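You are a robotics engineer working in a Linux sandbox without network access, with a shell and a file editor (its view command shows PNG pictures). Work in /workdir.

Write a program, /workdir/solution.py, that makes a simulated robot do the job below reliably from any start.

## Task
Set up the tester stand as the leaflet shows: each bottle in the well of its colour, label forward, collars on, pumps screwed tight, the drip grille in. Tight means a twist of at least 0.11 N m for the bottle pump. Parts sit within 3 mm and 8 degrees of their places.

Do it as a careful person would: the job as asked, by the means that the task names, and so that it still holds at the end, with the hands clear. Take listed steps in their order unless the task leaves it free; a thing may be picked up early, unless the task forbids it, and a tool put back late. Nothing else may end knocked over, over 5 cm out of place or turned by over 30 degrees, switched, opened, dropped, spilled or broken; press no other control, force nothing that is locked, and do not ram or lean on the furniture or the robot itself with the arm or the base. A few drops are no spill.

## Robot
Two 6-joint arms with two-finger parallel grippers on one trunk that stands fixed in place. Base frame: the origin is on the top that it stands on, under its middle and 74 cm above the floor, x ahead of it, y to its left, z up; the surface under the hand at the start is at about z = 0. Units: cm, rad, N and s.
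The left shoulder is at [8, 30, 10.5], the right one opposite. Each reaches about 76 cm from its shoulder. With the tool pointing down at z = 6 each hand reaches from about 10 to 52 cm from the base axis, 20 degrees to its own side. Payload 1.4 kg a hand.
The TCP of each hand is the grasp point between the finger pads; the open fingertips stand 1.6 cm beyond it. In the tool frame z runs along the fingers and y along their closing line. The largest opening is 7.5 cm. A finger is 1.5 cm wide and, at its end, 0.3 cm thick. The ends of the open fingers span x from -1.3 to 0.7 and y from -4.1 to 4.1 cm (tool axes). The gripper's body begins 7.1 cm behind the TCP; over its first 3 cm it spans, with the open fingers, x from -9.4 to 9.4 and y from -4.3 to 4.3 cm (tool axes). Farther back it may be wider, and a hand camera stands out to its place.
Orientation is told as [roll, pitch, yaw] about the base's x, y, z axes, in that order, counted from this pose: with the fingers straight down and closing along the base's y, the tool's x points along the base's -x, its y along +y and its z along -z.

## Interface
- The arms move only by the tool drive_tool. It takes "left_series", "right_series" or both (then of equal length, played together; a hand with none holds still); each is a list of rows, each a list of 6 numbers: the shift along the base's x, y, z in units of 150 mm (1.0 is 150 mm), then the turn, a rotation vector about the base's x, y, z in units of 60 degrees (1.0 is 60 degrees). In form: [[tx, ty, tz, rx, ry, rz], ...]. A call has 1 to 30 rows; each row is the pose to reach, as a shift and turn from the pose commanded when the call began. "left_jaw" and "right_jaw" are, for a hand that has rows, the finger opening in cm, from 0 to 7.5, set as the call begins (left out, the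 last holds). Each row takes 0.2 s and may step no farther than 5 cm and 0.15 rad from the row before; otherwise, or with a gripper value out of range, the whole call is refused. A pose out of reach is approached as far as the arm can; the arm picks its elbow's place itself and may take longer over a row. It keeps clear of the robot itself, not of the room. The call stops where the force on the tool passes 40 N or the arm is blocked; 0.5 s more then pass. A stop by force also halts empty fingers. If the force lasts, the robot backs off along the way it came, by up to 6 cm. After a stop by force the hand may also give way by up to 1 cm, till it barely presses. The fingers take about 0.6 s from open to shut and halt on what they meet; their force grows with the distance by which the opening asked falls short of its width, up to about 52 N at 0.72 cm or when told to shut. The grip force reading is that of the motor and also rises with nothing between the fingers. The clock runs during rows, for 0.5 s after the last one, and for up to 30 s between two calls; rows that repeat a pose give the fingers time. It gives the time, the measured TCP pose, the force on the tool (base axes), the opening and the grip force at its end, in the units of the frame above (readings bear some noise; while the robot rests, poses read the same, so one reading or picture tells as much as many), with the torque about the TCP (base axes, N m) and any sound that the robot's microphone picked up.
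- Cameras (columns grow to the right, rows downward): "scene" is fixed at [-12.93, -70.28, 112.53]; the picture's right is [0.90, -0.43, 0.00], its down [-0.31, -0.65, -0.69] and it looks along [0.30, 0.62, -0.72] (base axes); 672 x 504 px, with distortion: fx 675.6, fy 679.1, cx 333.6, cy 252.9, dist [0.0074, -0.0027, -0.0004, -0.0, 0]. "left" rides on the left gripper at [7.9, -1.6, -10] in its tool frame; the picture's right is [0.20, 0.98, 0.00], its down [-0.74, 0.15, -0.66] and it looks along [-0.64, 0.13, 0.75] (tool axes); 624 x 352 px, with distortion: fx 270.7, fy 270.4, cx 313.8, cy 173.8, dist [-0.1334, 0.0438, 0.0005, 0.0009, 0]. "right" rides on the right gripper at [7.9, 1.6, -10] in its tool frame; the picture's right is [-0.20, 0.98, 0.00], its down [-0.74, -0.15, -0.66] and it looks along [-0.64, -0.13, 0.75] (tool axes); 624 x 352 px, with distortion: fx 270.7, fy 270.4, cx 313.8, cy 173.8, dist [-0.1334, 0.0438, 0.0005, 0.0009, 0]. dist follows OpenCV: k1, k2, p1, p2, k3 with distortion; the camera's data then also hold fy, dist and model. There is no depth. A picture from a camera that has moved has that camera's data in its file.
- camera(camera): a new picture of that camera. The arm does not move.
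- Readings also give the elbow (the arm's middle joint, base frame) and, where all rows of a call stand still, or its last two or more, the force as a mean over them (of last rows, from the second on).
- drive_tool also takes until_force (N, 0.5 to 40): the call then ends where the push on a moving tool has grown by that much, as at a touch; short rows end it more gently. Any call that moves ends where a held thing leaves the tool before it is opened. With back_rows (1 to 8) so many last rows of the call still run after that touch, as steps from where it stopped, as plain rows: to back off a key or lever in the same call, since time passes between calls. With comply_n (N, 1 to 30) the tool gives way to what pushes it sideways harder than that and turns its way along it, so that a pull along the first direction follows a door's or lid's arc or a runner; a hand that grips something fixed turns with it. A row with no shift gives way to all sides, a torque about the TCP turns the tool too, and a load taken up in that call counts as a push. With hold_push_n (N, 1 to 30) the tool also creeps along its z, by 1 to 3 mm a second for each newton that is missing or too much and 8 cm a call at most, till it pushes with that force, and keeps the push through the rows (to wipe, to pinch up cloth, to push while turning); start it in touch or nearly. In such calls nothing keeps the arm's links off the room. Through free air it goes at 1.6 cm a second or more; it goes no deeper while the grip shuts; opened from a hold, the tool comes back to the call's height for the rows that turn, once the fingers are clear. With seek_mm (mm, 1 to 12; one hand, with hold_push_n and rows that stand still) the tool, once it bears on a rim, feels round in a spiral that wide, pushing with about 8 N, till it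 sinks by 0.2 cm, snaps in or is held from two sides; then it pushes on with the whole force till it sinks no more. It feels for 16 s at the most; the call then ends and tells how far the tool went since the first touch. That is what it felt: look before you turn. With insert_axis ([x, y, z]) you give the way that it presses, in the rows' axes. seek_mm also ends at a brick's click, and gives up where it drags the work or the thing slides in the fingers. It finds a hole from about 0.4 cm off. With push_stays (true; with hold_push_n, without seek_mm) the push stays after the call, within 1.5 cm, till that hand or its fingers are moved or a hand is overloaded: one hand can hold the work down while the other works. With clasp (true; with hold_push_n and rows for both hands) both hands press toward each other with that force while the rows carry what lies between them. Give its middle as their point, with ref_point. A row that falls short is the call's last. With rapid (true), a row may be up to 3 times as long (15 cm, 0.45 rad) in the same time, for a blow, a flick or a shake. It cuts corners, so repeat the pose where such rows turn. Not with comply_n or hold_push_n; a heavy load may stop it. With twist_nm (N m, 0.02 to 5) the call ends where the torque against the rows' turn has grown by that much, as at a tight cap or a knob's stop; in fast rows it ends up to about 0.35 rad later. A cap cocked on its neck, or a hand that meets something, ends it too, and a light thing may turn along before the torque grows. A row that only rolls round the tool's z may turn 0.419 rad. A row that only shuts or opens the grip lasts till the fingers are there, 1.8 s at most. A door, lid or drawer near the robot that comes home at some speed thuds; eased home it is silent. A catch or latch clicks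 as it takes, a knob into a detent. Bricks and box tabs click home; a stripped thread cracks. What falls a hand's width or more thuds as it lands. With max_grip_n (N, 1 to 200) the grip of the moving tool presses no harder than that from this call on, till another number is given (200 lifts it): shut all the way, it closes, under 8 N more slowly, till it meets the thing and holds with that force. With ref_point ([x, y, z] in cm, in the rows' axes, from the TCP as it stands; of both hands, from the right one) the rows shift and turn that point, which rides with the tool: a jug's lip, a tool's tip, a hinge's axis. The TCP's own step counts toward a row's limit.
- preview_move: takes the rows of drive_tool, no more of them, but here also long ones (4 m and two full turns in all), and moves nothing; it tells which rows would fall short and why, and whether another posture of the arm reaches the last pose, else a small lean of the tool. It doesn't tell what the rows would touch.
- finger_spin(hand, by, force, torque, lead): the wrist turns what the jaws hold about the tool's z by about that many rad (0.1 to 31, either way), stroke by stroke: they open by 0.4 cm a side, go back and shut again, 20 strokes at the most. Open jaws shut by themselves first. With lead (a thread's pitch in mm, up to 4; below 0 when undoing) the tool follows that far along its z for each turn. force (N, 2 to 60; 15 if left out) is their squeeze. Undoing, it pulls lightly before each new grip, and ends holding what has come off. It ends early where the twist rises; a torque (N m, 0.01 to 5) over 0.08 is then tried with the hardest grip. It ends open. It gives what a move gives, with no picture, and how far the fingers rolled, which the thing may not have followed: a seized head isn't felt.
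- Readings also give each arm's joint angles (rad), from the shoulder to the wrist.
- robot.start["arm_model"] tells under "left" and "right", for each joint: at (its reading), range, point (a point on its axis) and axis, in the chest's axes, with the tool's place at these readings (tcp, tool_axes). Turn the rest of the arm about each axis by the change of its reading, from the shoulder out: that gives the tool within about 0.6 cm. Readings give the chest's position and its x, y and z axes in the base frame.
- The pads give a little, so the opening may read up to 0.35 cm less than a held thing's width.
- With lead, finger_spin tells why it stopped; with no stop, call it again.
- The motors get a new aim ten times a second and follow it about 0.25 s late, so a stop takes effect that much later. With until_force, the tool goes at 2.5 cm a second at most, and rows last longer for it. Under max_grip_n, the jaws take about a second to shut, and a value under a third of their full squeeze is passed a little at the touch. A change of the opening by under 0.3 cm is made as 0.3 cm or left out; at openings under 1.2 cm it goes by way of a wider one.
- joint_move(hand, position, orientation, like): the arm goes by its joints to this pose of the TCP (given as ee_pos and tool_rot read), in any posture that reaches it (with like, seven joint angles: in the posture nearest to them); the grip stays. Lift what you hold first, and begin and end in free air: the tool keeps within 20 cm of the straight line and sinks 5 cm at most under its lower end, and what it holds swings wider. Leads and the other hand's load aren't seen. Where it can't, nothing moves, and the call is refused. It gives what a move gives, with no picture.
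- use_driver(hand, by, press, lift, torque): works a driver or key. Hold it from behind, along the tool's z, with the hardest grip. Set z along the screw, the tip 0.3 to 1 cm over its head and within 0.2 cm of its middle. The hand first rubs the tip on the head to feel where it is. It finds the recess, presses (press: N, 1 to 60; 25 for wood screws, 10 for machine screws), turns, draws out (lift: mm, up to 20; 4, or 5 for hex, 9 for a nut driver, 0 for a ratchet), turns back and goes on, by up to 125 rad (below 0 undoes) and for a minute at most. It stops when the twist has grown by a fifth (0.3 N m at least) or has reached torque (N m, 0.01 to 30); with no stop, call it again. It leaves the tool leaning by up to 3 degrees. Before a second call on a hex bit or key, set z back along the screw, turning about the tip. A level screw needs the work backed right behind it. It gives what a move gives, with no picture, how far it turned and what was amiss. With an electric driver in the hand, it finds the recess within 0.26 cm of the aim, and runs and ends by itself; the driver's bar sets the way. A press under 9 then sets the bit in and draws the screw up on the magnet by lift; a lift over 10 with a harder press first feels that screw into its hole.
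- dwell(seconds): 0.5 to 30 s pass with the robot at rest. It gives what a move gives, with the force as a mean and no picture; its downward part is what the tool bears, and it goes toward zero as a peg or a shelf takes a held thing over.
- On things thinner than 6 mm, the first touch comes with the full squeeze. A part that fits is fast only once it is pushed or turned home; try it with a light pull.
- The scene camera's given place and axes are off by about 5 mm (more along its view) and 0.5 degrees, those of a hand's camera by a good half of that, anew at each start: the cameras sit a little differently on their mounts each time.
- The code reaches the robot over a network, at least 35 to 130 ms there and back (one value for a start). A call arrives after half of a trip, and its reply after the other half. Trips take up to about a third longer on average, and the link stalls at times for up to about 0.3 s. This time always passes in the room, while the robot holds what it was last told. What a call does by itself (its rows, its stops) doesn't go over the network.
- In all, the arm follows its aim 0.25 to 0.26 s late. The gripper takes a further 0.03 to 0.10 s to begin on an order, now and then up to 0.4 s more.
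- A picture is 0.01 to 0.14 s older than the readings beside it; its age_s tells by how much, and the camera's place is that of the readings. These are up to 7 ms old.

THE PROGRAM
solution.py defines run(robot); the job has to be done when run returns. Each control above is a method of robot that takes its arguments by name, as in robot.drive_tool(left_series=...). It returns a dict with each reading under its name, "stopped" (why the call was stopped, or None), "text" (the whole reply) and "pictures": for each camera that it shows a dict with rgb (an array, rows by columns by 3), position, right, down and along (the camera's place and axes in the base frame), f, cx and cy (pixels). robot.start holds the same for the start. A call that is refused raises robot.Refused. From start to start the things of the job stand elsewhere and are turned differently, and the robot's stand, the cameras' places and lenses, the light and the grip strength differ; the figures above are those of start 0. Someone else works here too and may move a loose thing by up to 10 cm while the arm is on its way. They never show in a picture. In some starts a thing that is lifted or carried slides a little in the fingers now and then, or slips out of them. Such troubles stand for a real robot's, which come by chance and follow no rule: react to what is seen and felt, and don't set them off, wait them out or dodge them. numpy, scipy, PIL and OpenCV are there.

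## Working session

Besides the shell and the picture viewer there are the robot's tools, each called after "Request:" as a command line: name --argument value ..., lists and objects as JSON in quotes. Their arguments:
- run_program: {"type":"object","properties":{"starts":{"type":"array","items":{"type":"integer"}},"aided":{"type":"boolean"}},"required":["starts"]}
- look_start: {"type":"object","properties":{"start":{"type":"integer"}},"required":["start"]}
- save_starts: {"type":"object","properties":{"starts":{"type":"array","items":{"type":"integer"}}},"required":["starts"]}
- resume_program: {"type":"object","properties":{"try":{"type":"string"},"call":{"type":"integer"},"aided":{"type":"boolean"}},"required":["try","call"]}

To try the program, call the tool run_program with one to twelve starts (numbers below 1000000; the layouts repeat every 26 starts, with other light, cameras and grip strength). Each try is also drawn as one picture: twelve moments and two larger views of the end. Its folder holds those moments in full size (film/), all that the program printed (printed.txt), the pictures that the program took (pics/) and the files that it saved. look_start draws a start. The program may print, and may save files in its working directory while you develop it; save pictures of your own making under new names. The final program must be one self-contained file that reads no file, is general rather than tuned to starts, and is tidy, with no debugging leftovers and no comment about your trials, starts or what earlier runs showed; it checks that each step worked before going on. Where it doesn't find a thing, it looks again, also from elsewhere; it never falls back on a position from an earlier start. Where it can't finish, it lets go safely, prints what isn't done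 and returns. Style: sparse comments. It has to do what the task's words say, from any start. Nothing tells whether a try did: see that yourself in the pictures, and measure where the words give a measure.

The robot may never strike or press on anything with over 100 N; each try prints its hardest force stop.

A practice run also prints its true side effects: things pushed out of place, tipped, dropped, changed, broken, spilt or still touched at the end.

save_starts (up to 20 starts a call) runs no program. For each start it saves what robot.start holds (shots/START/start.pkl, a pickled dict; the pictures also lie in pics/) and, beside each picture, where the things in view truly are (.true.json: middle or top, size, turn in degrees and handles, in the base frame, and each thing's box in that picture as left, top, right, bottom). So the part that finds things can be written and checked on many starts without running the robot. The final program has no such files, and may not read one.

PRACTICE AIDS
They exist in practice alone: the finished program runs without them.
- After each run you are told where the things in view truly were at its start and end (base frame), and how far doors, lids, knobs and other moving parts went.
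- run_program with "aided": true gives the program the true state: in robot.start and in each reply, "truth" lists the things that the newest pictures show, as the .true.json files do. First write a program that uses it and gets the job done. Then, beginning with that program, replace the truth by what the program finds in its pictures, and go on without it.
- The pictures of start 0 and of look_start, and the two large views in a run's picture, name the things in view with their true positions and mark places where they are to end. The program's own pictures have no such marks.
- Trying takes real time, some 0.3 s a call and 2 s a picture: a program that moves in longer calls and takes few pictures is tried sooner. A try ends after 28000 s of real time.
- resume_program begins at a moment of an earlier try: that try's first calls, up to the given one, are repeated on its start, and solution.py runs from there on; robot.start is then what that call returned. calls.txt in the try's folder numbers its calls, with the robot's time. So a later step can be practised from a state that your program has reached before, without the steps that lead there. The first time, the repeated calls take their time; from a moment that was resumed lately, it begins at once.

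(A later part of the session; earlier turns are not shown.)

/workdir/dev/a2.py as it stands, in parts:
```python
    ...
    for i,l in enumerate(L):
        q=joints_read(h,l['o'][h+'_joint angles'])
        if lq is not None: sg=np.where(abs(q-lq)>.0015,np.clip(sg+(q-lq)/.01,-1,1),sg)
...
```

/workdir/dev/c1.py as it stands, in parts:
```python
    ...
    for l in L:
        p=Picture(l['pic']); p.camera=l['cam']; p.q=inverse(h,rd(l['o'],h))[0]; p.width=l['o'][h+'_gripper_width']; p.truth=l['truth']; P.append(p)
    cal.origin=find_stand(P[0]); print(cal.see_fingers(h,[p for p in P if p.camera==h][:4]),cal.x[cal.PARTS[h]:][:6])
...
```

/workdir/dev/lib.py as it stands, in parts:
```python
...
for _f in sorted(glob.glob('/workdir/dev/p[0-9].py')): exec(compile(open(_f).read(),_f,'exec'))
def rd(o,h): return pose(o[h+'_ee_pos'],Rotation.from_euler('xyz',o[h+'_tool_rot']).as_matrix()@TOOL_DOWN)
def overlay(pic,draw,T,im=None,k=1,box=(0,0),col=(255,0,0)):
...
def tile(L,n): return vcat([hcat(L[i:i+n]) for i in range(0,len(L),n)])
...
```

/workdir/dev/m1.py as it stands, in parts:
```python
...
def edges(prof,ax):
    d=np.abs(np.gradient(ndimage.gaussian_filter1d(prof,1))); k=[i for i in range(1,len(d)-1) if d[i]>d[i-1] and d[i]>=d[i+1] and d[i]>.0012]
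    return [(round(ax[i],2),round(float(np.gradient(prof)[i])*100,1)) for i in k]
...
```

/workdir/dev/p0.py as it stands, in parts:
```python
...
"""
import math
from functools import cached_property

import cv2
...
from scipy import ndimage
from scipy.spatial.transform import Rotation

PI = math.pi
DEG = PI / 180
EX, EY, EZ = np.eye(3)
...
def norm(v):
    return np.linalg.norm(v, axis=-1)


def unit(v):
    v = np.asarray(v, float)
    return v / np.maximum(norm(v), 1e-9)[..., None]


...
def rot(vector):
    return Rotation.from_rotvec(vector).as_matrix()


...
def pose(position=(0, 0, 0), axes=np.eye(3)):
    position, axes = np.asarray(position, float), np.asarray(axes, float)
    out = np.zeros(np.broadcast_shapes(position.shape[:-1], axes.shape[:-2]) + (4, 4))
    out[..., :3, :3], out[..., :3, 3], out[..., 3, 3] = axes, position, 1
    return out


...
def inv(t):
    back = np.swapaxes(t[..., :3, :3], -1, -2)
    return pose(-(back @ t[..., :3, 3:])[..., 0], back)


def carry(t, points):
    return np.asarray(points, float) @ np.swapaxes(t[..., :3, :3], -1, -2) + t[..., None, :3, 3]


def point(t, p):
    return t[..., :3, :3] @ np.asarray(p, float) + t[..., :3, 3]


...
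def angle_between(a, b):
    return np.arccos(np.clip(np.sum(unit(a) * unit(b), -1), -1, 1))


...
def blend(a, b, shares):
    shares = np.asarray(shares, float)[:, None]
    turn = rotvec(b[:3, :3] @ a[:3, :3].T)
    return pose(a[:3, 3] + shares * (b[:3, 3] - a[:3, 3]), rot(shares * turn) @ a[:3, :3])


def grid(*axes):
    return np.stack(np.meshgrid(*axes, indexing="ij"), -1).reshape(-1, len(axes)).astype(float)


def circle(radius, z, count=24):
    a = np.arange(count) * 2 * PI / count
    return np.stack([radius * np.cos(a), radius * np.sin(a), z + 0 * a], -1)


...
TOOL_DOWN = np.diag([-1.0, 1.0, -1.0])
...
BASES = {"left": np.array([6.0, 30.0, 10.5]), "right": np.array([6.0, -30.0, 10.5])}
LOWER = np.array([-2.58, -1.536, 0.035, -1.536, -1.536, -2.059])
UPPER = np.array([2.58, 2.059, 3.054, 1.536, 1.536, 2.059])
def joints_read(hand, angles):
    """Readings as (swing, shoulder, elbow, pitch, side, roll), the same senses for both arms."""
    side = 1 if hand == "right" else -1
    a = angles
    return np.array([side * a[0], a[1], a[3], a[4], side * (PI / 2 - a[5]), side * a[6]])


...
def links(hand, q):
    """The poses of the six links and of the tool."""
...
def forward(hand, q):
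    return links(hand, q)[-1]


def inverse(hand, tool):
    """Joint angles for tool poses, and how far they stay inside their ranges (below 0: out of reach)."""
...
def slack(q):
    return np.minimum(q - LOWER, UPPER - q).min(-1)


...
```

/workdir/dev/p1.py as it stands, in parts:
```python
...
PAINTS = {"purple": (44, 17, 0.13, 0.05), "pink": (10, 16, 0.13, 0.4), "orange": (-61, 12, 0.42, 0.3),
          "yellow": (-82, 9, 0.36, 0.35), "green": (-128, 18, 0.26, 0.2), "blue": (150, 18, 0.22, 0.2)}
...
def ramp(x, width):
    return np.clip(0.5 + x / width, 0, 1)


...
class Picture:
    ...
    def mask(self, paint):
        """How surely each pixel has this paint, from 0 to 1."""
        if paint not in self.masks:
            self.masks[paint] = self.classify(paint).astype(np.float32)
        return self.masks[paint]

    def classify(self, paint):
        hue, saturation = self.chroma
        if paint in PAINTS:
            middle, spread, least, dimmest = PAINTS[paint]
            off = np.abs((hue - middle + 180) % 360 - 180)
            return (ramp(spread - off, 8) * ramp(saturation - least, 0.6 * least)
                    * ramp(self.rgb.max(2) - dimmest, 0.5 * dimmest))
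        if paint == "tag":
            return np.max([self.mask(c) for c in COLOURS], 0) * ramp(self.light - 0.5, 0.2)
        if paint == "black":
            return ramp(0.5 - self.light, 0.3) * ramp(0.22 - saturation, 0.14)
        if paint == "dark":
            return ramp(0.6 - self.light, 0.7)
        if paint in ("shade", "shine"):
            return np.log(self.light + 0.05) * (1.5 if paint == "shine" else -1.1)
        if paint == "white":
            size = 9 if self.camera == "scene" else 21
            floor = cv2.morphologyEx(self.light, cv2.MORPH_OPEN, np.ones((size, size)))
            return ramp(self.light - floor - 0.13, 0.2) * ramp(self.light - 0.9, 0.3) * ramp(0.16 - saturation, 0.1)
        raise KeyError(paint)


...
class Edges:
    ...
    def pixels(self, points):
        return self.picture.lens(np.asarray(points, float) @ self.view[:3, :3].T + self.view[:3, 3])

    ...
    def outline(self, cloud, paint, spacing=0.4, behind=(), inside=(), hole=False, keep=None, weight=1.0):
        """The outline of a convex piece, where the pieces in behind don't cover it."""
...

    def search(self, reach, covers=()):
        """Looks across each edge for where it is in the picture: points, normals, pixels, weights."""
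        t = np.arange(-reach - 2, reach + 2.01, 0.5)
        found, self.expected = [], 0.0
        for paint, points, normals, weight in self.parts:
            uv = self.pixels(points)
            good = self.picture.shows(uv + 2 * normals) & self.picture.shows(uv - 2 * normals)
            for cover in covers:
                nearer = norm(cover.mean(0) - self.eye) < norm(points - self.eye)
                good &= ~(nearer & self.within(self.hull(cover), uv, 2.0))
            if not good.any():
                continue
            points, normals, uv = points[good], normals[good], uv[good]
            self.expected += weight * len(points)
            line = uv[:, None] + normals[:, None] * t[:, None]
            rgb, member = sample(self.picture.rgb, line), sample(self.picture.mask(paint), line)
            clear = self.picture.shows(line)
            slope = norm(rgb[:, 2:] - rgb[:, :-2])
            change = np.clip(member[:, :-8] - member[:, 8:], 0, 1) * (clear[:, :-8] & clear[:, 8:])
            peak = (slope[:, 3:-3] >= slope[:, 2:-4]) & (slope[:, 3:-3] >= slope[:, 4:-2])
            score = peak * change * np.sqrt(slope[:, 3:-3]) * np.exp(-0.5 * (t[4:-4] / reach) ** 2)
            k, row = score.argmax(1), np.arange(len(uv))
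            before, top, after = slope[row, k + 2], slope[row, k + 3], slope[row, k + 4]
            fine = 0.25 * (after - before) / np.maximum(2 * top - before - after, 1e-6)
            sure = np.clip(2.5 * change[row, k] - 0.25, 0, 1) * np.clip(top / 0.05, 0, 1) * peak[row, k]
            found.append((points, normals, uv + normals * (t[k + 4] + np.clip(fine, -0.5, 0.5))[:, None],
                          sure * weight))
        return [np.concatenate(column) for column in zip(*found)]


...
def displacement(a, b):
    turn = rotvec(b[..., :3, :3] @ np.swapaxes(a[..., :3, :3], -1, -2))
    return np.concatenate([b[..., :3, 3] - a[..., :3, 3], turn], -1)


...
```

View /tmp/a.png

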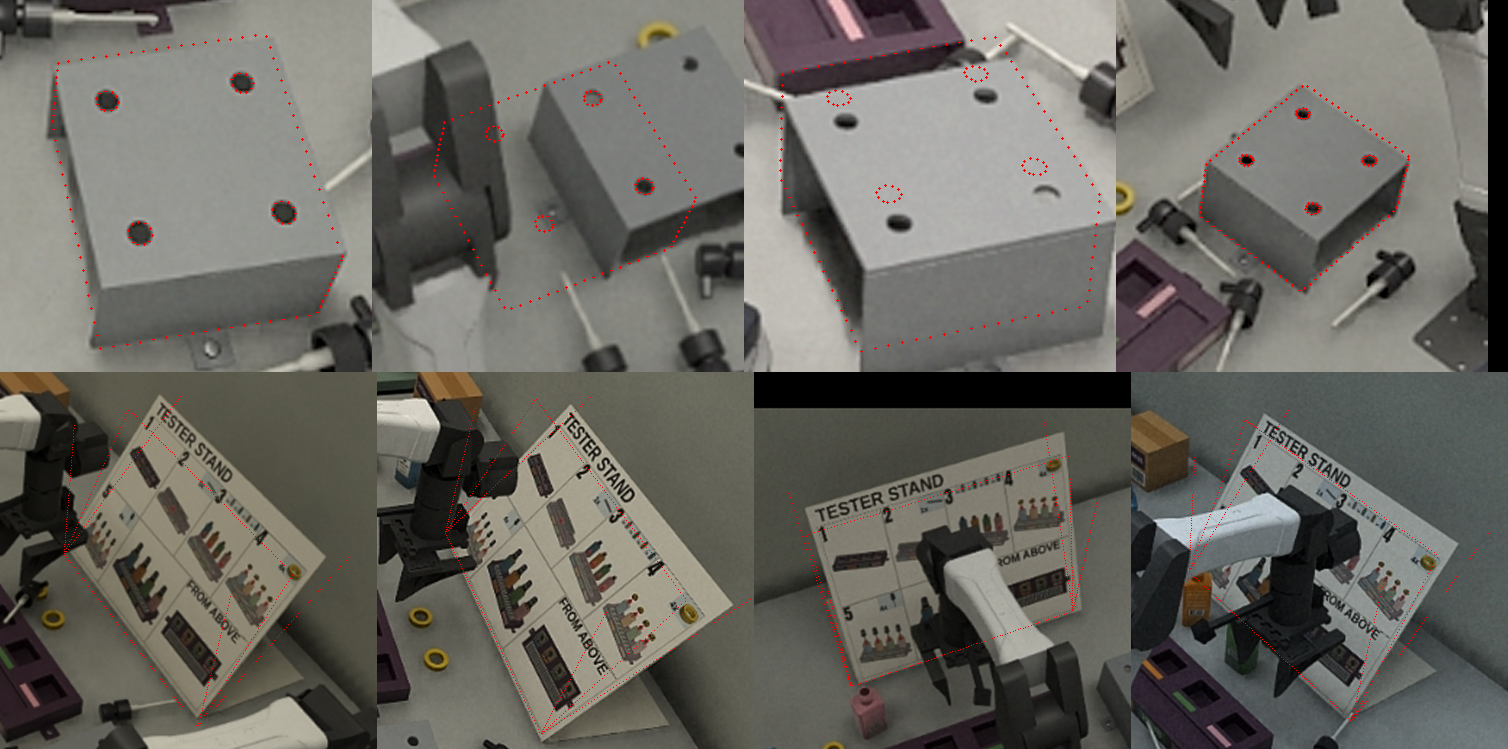

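```bash
cd /workdir/dev; python - <<'E'
s=open('p2.py').read()
i=s.index('# ---------------------------------------------------------------- calibration')
open('p3.py','w').write('\n\n'+s[i:].replace("        picture.fit = best\n",""))
s=open('p1.py').read()
s=s.replace('''        if paint in PAINTS:
            middle, spread, least, dimmest = PAINTS[paint]
            off = np.abs((hue - middle + 180) % 360 - 180)
''','''        if paint.split()[-1] in PAINTS:
            middle, spread, least, dimmest = PAINTS[paint.split()[-1]]
            off = np.abs((hue - middle + 180) % 360 - 180)
            if paint.startswith("pale"):
                return 0.5 * self.mask(paint.split()[-1]) + (0.5 * ramp(spread + 5 - off, 12) * ramp(self.light - 0.15, 0.1)
                                                             * ramp(saturation - 0.45 * least, 0.4 * least))
''')
open('p1.py','w').write(s)
E
cat > p2.py <<'E'


# ---------------------------------------------------------------- the things

Solid = namedtuple("Solid", "frame half radius")


def block(x, y, low, high, radius=0.0, at=np.eye(4)):
    """An upright box with half sizes x and y, its upright edges rounded."""
    return Solid(at @ pose((0, 0, (low + high) / 2)), np.array([x, y, (high - low) / 2]), radius)


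def drum(radius, low, high, at=np.eye(4)):
    return block(radius, radius, low, high, radius, at)


def rim(x, y, radius, z, count=24):
    a = (np.arange(count) + 0.5) * 2 * PI / count
    way = np.c_[np.cos(a), np.sin(a)]
    return np.c_[np.sign(way) * (x - radius, y - radius) + radius * way, z + 0 * a]


def corners(solid):
    (x, y, z), count = solid.half, 12 if solid.radius else 4
    return carry(solid.frame, np.r_[rim(x, y, solid.radius, -z, count), rim(x, y, solid.radius, z, count)])


class Thing:
    SOLIDS, MARGIN = (), 0.0

    def __init__(self, place, colour=None):
        self.pose, self.colour = place, colour
        self.seated, self.doubt, self.failures = False, 1.5, 0

    def __str__(self):
        return " ".join(filter(None, (self.colour, type(self).__name__.lower())))

    def solids(self, place=None):
        return [s._replace(frame=(self.pose if place is None else place) @ s.frame) for s in self.SOLIDS]

    def clouds(self):
        return [corners(s) for s in self.solids()]

    @property
    def centre(self):
        return point(self.pose, self.SOLIDS[0].frame[:3, 3])

    @property
    def tilt(self):
        return angle_between(self.pose[:3, 2], EZ)

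    @cached_property
    def skin(self):
        """Points all over the thing, in its own frame."""
        points = []
        for s in self.SOLIDS:
            if s.radius:
                levels = np.linspace(-s.half[2], s.half[2], 2 + int(s.half[2]))
                local = np.concatenate([rim(*s.half[:2], s.radius, z, 8 if s.radius > 0.5 else 2) for z in levels])
            else:
                local = grid(*[np.linspace(-h, h, 2 + int(h / 1.2)) for h in s.half])
            points.append(carry(s.frame, local))
        return np.concatenate(points)


class Stand(Thing):
    """Its x runs along it to the right and its y to the back."""

    LENGTH, DEPTH, TOP = 16.4, 6.25, 3.2
    WELLS = grid((np.arange(4) - 1.5) * 8.2, [2.76], [0.9])
    TROUGH = np.array([0, -3.5, 2.45])
    TAGS = grid(WELLS[:, 0], [-0.375], [TOP + 0.04])
    SOLIDS = block(LENGTH, DEPTH, 0, TOP), block(LENGTH + 2.2, 1.4, 0, 0.5)
    colours = ("tag",) * 4

    def draw(self, edges):
        def free(points):
            return (points[:, 2] > self.TOP - 0.01) | ((np.abs(points[:, 1]) > 2) & (points[:, 1] > 0.01 - self.DEPTH))

        edges.outline(corners(self.SOLIDS[0]), "purple", 0.7, keep=free)
        for tag, paint in zip(self.TAGS, self.colours):
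            edges.outline(tag + grid([-2.3, 2.3], [-0.445, 0.445], [0]), paint)


class Rack(Thing):
    SOLIDS, MARGIN = (block(7.1, 7.1, 0, 7.9), block(9.4, 1.4, 0, 0.5)), 0.2

    def draw(self, edges):
        edges.outline(corners(self.SOLIDS[0]), "shade", 0.9)
        for hole in grid([-4.23, 4.23], [-4.23, 4.23], [0]):
            edges.outline(circle(0.68, 7.9, 12) + hole, "shade", 0.4, weight=1.5)


class Leaflet(Thing):
    FACE = pose((0, -9.65, 0), rot(-28 * DEG * EX))
    SOLIDS, MARGIN = (block(21, 2.5, 0, 30, at=FACE @ pose((0, 2.5, 0))), block(21, 9.65, 0, 0.3)), 0.7

    def draw(self, edges):
        edges.outline(carry(self.FACE, grid([-21, 21], [0], [0.2, 29.9])), "shine", 1.0)


class Bottle(Thing):
    """It stands on its origin, with the label toward -y."""

    SHOULDER, MOUTH = 9.0, 11.4
    SOLIDS = block(2.3, 1.8, 0, SHOULDER, 0.55), drum(1.1, SHOULDER, MOUTH)
    BODY = np.r_[rim(2.08, 1.58, 0.5, 0), rim(2.28, 1.78, 0.55, 0.25), rim(2.28, 1.78, 0.55, 8.55),
                 rim(1.95, 1.45, 0.55, SHOULDER)]
    NECK = np.r_[circle(1.0, SHOULDER), circle(1.0, 10.15)]
    THREAD = np.r_[circle(1.1, 10.15), circle(1.1, 11.2), circle(0.98, MOUTH)]
    LABEL = grid([-1.68, 1.68], [-1.8], [2.6, 8.05])

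    def draw(self, edges):
        paint = "pale " + self.colour
        above = (lambda points: points[:, 2] > 2.8) if self.seated else None
        edges.outline(self.BODY, paint, 0.4, behind=[self.NECK, self.THREAD], keep=above)
        edges.outline(self.THREAD, paint, 0.25, behind=[self.BODY, self.NECK])
        edges.outline(self.NECK, paint, 0.25, behind=[self.BODY, self.THREAD])
        if unit(edges.eye - self.MOUTH * EZ)[2] > 0.3 and norm(edges.eye) < 60:
            edges.outline(circle(0.8, self.MOUTH), "shade", 0.25)


class Collar(Thing):
    SOLIDS = (drum(1.76, 0, 1),)
    OUTSIDE, BORE = np.r_[circle(1.76, 0, 32), circle(1.76, 1, 32)], (circle(1.2, 0, 32), circle(1.2, 1, 32))

    def draw(self, edges):
        edges.outline(self.OUTSIDE, "yellow", 0.25)
        for ring, other in (self.BORE, self.BORE[::-1]):
            edges.outline(ring, "yellow", 0.25, inside=[other], hole=True)


class Grille(Thing):
    TOP, SLOTS = 1.4, np.arange(-13.0, 14)
    SOLIDS = (block(14, 1.8, 0, TOP),)

    def draw(self, edges):
        edges.rectangles(grid(self.SLOTS, [0], [self.TOP]), 0.21, 1.5, "shade")


class Pump(Thing):
    """Its origin is under the cap, with the head toward +z and the spout toward +x."""

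    TIP = -7.1
    SOLIDS = (drum(1.52, 0, 1.85), drum(1.35, 1.85, 4.25), block(0.95, 0.36, 3.35, 4.1, at=pose((2, 0, 0))),
              drum(0.42, -1.6, 0), drum(0.22, TIP, -1.6))
    CAP = np.r_[circle(1.52, 0), circle(1.52, 1.85)]
    HEAD = np.r_[circle(1.35, 2.45), circle(1.35, 3.9), circle(1.05, 4.25)]
    SPOUT = grid([1.2, 2.95], [-0.36, 0.36], [3.35, 4.1])
    HOUSING = np.r_[circle(0.42, 0, 12), circle(0.42, -1.2, 12), circle(0.22, -1.8, 12)]
    TUBE = np.r_[circle(0.22, -2, 12), circle(0.22, TIP + 0.4, 12), circle(0.15, TIP, 12)]

    def draw(self, edges):
        edges.outline(self.CAP, "black", 0.25, behind=[self.HEAD, self.HOUSING, self.SPOUT])
        edges.outline(self.HEAD, "black", 0.25, behind=[self.CAP, self.SPOUT])
        edges.outline(self.SPOUT, "black", 0.2, behind=[self.HEAD, self.CAP])
        if not self.seated:
            edges.outline(self.TUBE, "white", 0.3, behind=[self.CAP, self.HEAD, self.HOUSING])
            edges.outline(self.HOUSING, "white", 0.2, behind=[self.CAP, self.HEAD, self.TUBE])


# ---------------------------------------------------------------- the robot's shape

FINGER = np.array([(0.46, 0, 1.6), (0.745, 0.19, 1.35), (0.79, 0.656, -1.41), (0.86, 1.92, -4.6),
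                   (-0.47, -0.04, 1.25), (-1.56, -0.05, 0.0), (-3.99, 0.06, -3.0)])
# along a finger: z, its far and near edges in x, its thickness, and the number of balls across it
FINGER_CUTS = ((1.45, -0.5, 0.65, 0.3, 3), (0.8, -1.0, 0.75, 0.36, 3), (0.0, -1.6, 0.8, 0.48, 4),
               (-0.9, -2.3, 0.8, 0.62, 4), (-1.9, -3.1, 0.8, 0.9, 4), (-3.1, -4.1, 0.85, 1.35, 4),
               (-4.5, -5.2, 0.9, 1.9, 4), (-6.0, -7.5, 0.9, 2.4, 4))
LINK_BALLS = {1: [(0, 0, z, 4.2) for z in (8, 14, 20)],
              2: [(3, 0, 3, 6.5)] + [(x, 0, 6, 3.6) for x in (10, 15, 20, 24)],
              3: [(0, 0, 0, 4.5), (7.4, 0, 7, 4), (7.4, 0, 3, 3.6)],
              5: [(0, 0, 0, 3.4), (4, 0, 0, 3.4)]}


def draw_fingers(edges, width):
    for side in (-1, 1):
        ends = (FINGER + (0, width / 2, 0)) * (1, side, 1)
        for i, j in ((0, 1), (1, 2), (2, 3), (4, 5), (5, 6)):
            z = (ends[i, 2] + ends[j, 2]) / 2
            inner = (-0.3, side * (width / 2 + 0.15), z - 0.5) if i < 4 else (0.7, side * (width / 2 + 0.2), z)
            edges.line(ends[i], ends[j], np.array(inner), "dark", 0.15 if i in (0, 1, 4) else 0.3)


def finger_clouds(width):
    tip = [(0.5, 0, 1.65), (0.8, 0.25, 1.45), (-0.4, 0, 1.5), (-0.4, 0.25, 1.45),
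           (0.8, 0, -1.4), (0.8, 0.7, -1.4), (-2.7, 0, -1.4), (-2.7, 0.7, -1.4)]
    root = tip[4:] + [(0.9, 0, -7), (0.9, 2.5, -5.6), (0.9, 2.5, -7), (-7.2, 0, -7), (-7.2, 2.5, -7)]
    return [(np.array(piece) + (0, width / 2, 0)) * (1, side, 1) for piece in (tip, root) for side in (-1, 1)]


def gripper_balls(hand, width):
    """Balls (x, y, z, radius) that fill the gripper and its camera, in the tool's frame."""
    balls = [(x, side * (width + thick) / 2, z, thick / 2) for side in (-1, 1) for z, far, near, thick, count in FINGER_CUTS
             for x in np.linspace(far + thick / 2, near - thick / 2, count)]
    balls += [(x, y, -8.4, 1.7) for x in (-7.9, -5.4, -3, -0.6) for y in (-2.9, 0, 2.9)]
    aside = -1.7 if hand == "left" else 1.7
    balls += [(x, aside * x / 8.6, -11.8, 1.2) for x in (1, 3.5, 6)] + [(8.6, aside, -10.9, 2.0)]
    return np.array(balls)


def moved_balls(frames, balls):
    balls = np.asarray(balls, float)
    centres = carry(frames, balls[:, :3])
    return np.concatenate([centres, np.broadcast_to(balls[:, 3:], centres.shape[:-1] + (1,))], -1)


def arm_balls(hand, q, at_tool):
    frames = links(hand, q)
    return np.concatenate([moved_balls(frames[k], balls) for k, balls in (*LINK_BALLS.items(), (6, at_tool))], -2)
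E
python - <<'E'
s=open('/workdir/dev/p0.py').read()
s=s.replace("import math\n","import math\nfrom collections import namedtuple\n"); open('/workdir/dev/p0.py','w').write(s)
s=open('/workdir/dev/p1.py').read()
s=s.replace('''    def search(self, reach, covers=()):''','''    def rectangles(self, centres, x, y, paint):
        """Level rectangles with half sizes x and y."""
        marks = np.r_[grid([-x, x], [-0.6 * y, 0, 0.6 * y], [0]), grid([0], [-y, y], [0])]
        outward = np.tile(np.r_[np.repeat([-EX, EX], 3, 0), [-EY, EY]], (len(centres), 1))
        points = (centres[:, None] + marks).reshape(-1, 3)
        uv = self.pixels(points)
        tangent = unit(self.pixels(points + 0.05 * np.cross(outward, EZ)) - uv)
        normals = np.c_[tangent[:, 1], -tangent[:, 0]]
        normals *= np.sign(np.sum(normals * (self.pixels(points + 0.05 * outward) - uv), 1))[:, None]
        for ends in (False, True):
            pick = (outward[:, 1] != 0) == ends
            self.parts.append((paint, points[pick], normals[pick], 2.0 if ends else 0.5))

    def search(self, reach, covers=()):''')
open('/workdir/dev/p1.py','w').write(s)
s=open('/workdir/dev/p3.py').read()
s=s.replace("marks = grid(WELL_X, [0], [STAND[2]])","marks = Stand.TAGS")
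open('/workdir/dev/p3.py','w').write(s)
E
cat > p4.py <<'E'


# ---------------------------------------------------------------- keeping clear

FAR = 4.0
MAST = np.array([(0, 0, 2, 6.0)] + [(-0.25 * z, 0, z, 4.0) for z in range(6, 60, 5)])


def distance_to(solid, points):
    d = np.abs((points - solid.frame[:3, 3]) @ solid.frame[:3, :3]) - solid.half
    x, y = d[..., 0] + solid.radius, d[..., 1] + solid.radius
    side = np.hypot(np.maximum(x, 0), np.maximum(y, 0)) + np.minimum(np.maximum(x, y), 0) - solid.radius
    return np.hypot(np.maximum(side, 0), np.maximum(d[..., 2], 0)) + np.minimum(np.maximum(side, d[..., 2]), 0)


class Room:
    """What one arm has to keep clear of: things, and the balls of the mast and the other arm."""

    def __init__(self, hand, things, balls):
        self.hand, self.balls = hand, balls
        self.solids = [(solid, thing.MARGIN) for thing in things for solid in thing.solids()]

    def gaps(self, balls):
        """For each set of balls, the least distance to anything but the table, up to FAR."""
        shape, balls = balls.shape[:-1], balls.reshape(-1, 4)
        gaps = np.full(len(balls), FAR)
        low, high = (balls[:, :3] - balls[:, 3:] - FAR).T.copy(), (balls[:, :3] + balls[:, 3:] + FAR).T.copy()

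        def near(centre, size):
            a, b = centre - size, centre + size
            k = np.flatnonzero((low[2] < b[2]) & (low[1] < b[1]) & (high[1] > a[1]))
            return k[(low[0, k] < b[0]) & (high[0, k] > a[0])]

        for solid, margin in self.solids:
            k = near(solid.frame[:3, 3], np.abs(solid.frame[:3, :3]) @ solid.half)
            if len(k):
                gaps[k] = np.minimum(gaps[k], distance_to(solid, balls[k, :3]) - balls[k, 3] - margin)
        for group in self.balls:
            a, b = (group[:, :3] - group[:, 3:]).min(0), (group[:, :3] + group[:, 3:]).max(0)
            k = near((a + b) / 2, (b - a) / 2)
            if len(k):
                gaps[k] = np.minimum(gaps[k], (cdist(balls[k, :3], group[:, :3]) - group[:, 3]).min(1) - balls[k, 3])
        return gaps.reshape(shape).min(-1)

    def clearance(self, q, at_tool, table=0.0):
        """The arm's least distance to the room and to itself; the table counts as that much lower."""
        if not len(q):
            return np.zeros(0)
        balls = arm_balls(self.hand, q, at_tool)
        own = sum(map(len, LINK_BALLS.values()))
        hand = balls[:, own:]
        column = np.hypot(norm(hand[..., :2] - BASES[self.hand][:2]), np.maximum(hand[..., 2] - 12, 0)) - 6.5 - hand[..., 3]
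        folded = norm(hand[:, ::3, None, :3] - balls[:, None, :8, :3]) - hand[:, ::3, None, 3] - balls[:, None, :8, 3]
        tip = forward(self.hand, q)[:, None, :3, 3]
        balls[..., 3] += 0.04 * np.clip(norm(balls[..., :3] - tip) - 3, 0, 25)
        floor = (balls[..., 2] - balls[..., 3]).min(1) + table
        return np.min([self.gaps(balls), floor, column.min(1), folded.min((1, 2)) + 0.5], 0)


def travel(a, b):
    """Roughly how many rows it takes from one posture to another."""
    return norm((b - a) * (11, 10, 9, 7, 7, 6))


def route(room, start, goal, at_tool, pool, upright=None):
    """Postures that lead clear of the room from start to goal, high up where that is no long way round."""
    hand = room.hand
    ends = room.clearance(np.array([start, goal]), at_tool, 0.5)

    def between(a, b):
        return a + (b - a) * np.linspace(0, 1, 3 + int(2.2 * travel(a, b)))[:, None]

    def passable(q):
        tools = forward(hand, q)
        grown = [gap - 0.25 + 0.12 * travel(end, q) for gap, end in zip(ends, (start, goal))]
        good = room.clearance(q, at_tool, 0.5) >= np.minimum(2.2, np.minimum(*grown))
        return good if upright is None else good & (tools[:, 2, :3] @ upright[0] > math.cos(upright[1]))

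    raised = [end + (0, -lift, bend, pitch, 0, 0) for end in (start, goal)
              for lift, bend, pitch in ((0.12, 0, 0.1), (0.25, 0, 0.1), (0.3, -0.15, 0.1), (0.45, 0.1, 0.1), (0.5, -0.2, 0.2))]
    raised += [(a + b) / 2 for a, b in zip(raised[:5], raised[5:])]
    nearest = pool[np.argsort(travel(start, pool) + travel(goal, pool))]
    for count in (6, 60, 160):
        nodes = np.r_[raised, nearest[:3 * count:3]]
        nodes = nodes[slack(nodes) > 0.1]
        nodes = np.r_[[start, goal], nodes[passable(nodes)] if len(nodes) else nodes]
        heights = [carry(forward(hand, nodes[:, None] * share + nodes * (1 - share)), at_tool[::9, :3])[..., 2].min(-1)
                   for share in (0.17, 0.5, 0.83)]
        cost = travel(nodes[:, None], nodes) * (1 + 0.15 * np.clip(13 - np.array(heights), 0, 13).mean(0)) + 3
        known = set()
        for _ in range(40 + count):
            before = dijkstra(cost, indices=0, return_predecessors=True)[1]
            if before[1] < 0:
                break
            way = [1]
            while way[0]:
                way.insert(0, before[way[0]])
            for a, b in zip(way, way[1:]):
                if (a, b) not in known and not passable(between(nodes[a], nodes[b])).all():
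                    cost[a, b] = cost[b, a] = np.inf
                    break
                known.add((a, b))
            else:
                return nodes[way[1:]]
    return None


# ---------------------------------------------------------------- driving an arm

class Trouble(Exception):
    """A step did not work; it is looked at and tried anew."""


class Arm:
    """Joint angles are true ones unless they are called readings; the aim is what the motors were last told."""

    FRICTION = np.array([0.006, 0.0095, 0.0145, 0.013, 0.016, 0.014])

    def __init__(self, robot, hand, calibration):
        self.robot, self.hand, self.calibration = robot, hand, calibration
        self.read(robot.start)
        self.aim, self.sag, self.lost = self.reading.copy(), np.zeros(6), True
        self.load, self.grip, self.error = None, np.eye(4), np.eye(4)

    def read(self, reply):
        self.reply, hand = reply, self.hand
        self.shown = pose(reply[hand + "_ee_pos"], Rotation.from_euler("xyz", reply[hand + "_tool_rot"]).as_matrix() @ TOOL_DOWN)
        self.reading = inverse(hand, self.shown)[0]
        joints = joints_read(hand, reply[hand + "_joint angles"])
        if np.abs(self.reading - joints).max() > 0.02:
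            self.reading = joints
        self.width = reply[hand + "_gripper_width"]

    @property
    def zeros(self):
        return self.calibration.zeros(self.hand)

    @property
    def q(self):
        return self.reading + self.zeros

    @property
    def tool(self):
        return self.error @ forward(self.hand, self.q)

    def solve(self, tools):
        q, margin = inverse(self.hand, tools)
        return q, np.minimum(margin + np.abs(self.zeros).max(), slack(q - self.zeros)) - 0.03 * (margin < 0)

    def balls(self, width=None):
        balls = gripper_balls(self.hand, self.width if width is None else width)
        if self.load is None:
            return balls
        return np.r_[balls, np.c_[carry(self.grip, self.load.skin), np.zeros(len(self.load.skin))]]

    def send(self, aims, jaw=None, **options):
        aims = list(np.clip(aims, LOWER + 0.003, UPPER - 0.003))
        chain, k = [self.aim] + aims, 0
        while k < len(chain) - 1:
            step = displacement(*forward(self.hand, chain[k:k + 2]))
            if norm(step[:3]) > 4.9 or norm(step[3:]) > 0.147:
                chain.insert(k + 1, (chain[k] + chain[k + 1]) / 2)
            else:
                k += 1
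        if jaw is not None:
            options[self.hand + "_jaw"] = float(np.clip(jaw, 0, 7.5))
        for part in np.array_split(chain[1:], (len(chain) + 28) // 30):
            rows = displacement(forward(self.hand, self.aim), forward(self.hand, part)) / np.repeat([15, PI / 3], 3)
            self.read(self.robot.drive_tool(**{self.hand + "_series": rows.tolist()}, **options))
            self.aim = part[-1]
            if self.reply["stopped"]:
                self.aim, self.lost = self.reading + self.sag, True
                return self.reply["stopped"]
        return None

    def follow(self, path, free=True, **options):
        """Drives through postures, one a row, aiming past each by what the joints' friction takes."""
        path = np.array(path) - self.zeros
        steps = np.diff(np.r_[[self.reading], path], axis=0)
        senses, sense = [], np.zeros(6)
        for step in steps:
            sense = np.where(np.abs(step) > 0.0012 / min(len(path), 4), np.sign(step), sense)
            senses.append(sense)
        aims = path + self.sag + self.FRICTION * np.array(senses)
        stopped = self.send(np.r_[aims, aims[-1:]], **options)
        if stopped:
            raise Trouble(f"the {self.hand} arm was stopped: {stopped}")
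        if free:
            lag = self.aim - self.reading - self.sag
            short = np.where(sense != 0, lag - self.FRICTION * sense, lag - np.clip(lag, -self.FRICTION, self.FRICTION))
            self.sag += short * np.where(self.lost | (np.abs(short) > 0.012), 0.9, 0.5)
            self.lost = False

    def glide(self, postures, pace=1.0, **options):
        path = [self.q]
        for q in postures:
            tools = forward(self.hand, path[-1] + (q - path[-1]) * np.linspace(0, 1, 9)[:, None])
            steps = displacement(tools[:-1], tools[1:])
            rows = 8 * max(norm(steps[:, :3]).max() / 4.6, norm(steps[:, 3:]).max() / 0.138)
            rows = max(rows, np.abs(q - path[-1]).max() / 0.2) / pace
            path += list(np.linspace(path[-1], q, 2 + int(rows))[1:]) + [q]
        self.follow(path[1:-1], **options)

    def line(self, tool, speed=8.0, **options):
        """Drives straight to a pose of the tool, at that many cm a second."""
        step = displacement(self.tool, tool)
        rows = 1 + int(5 * max(norm(step[:3]), 20 * norm(step[3:])) / speed)
        path, margin = self.solve(inv(self.error) @ blend(self.tool, tool, np.arange(1, rows + 1) / rows))
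        if margin.min() < -0.03:
            raise Trouble(f"the {self.hand} arm can't reach so far")
        self.follow(path, **options)

    def settle(self, tool, within=0.1, tries=3):
        for _ in range(tries):
            miss = displacement(self.tool, tool)
            if norm(miss[:3]) < within and norm(miss[3:]) < within / 9:
                break
            self.line(tool)

    def jaws(self, width, force=200):
        if self.send([self.aim], width, max_grip_n=force):
            raise Trouble(f"the {self.hand} fingers were stopped")
E
sed -i 's/^from scipy.spatial.transform import Rotation/from scipy.sparse.csgraph import dijkstra\nfrom scipy.spatial.distance import cdist\nfrom scipy.spatial.transform import Rotation/' p0.py; python -c "from lib import *; print(len(gripper_balls('left',7.5)), len(Bottle(0).skin), len(Pump(0).skin), len(Grille(0).skin))"
```

```text
76 72 60 78
```

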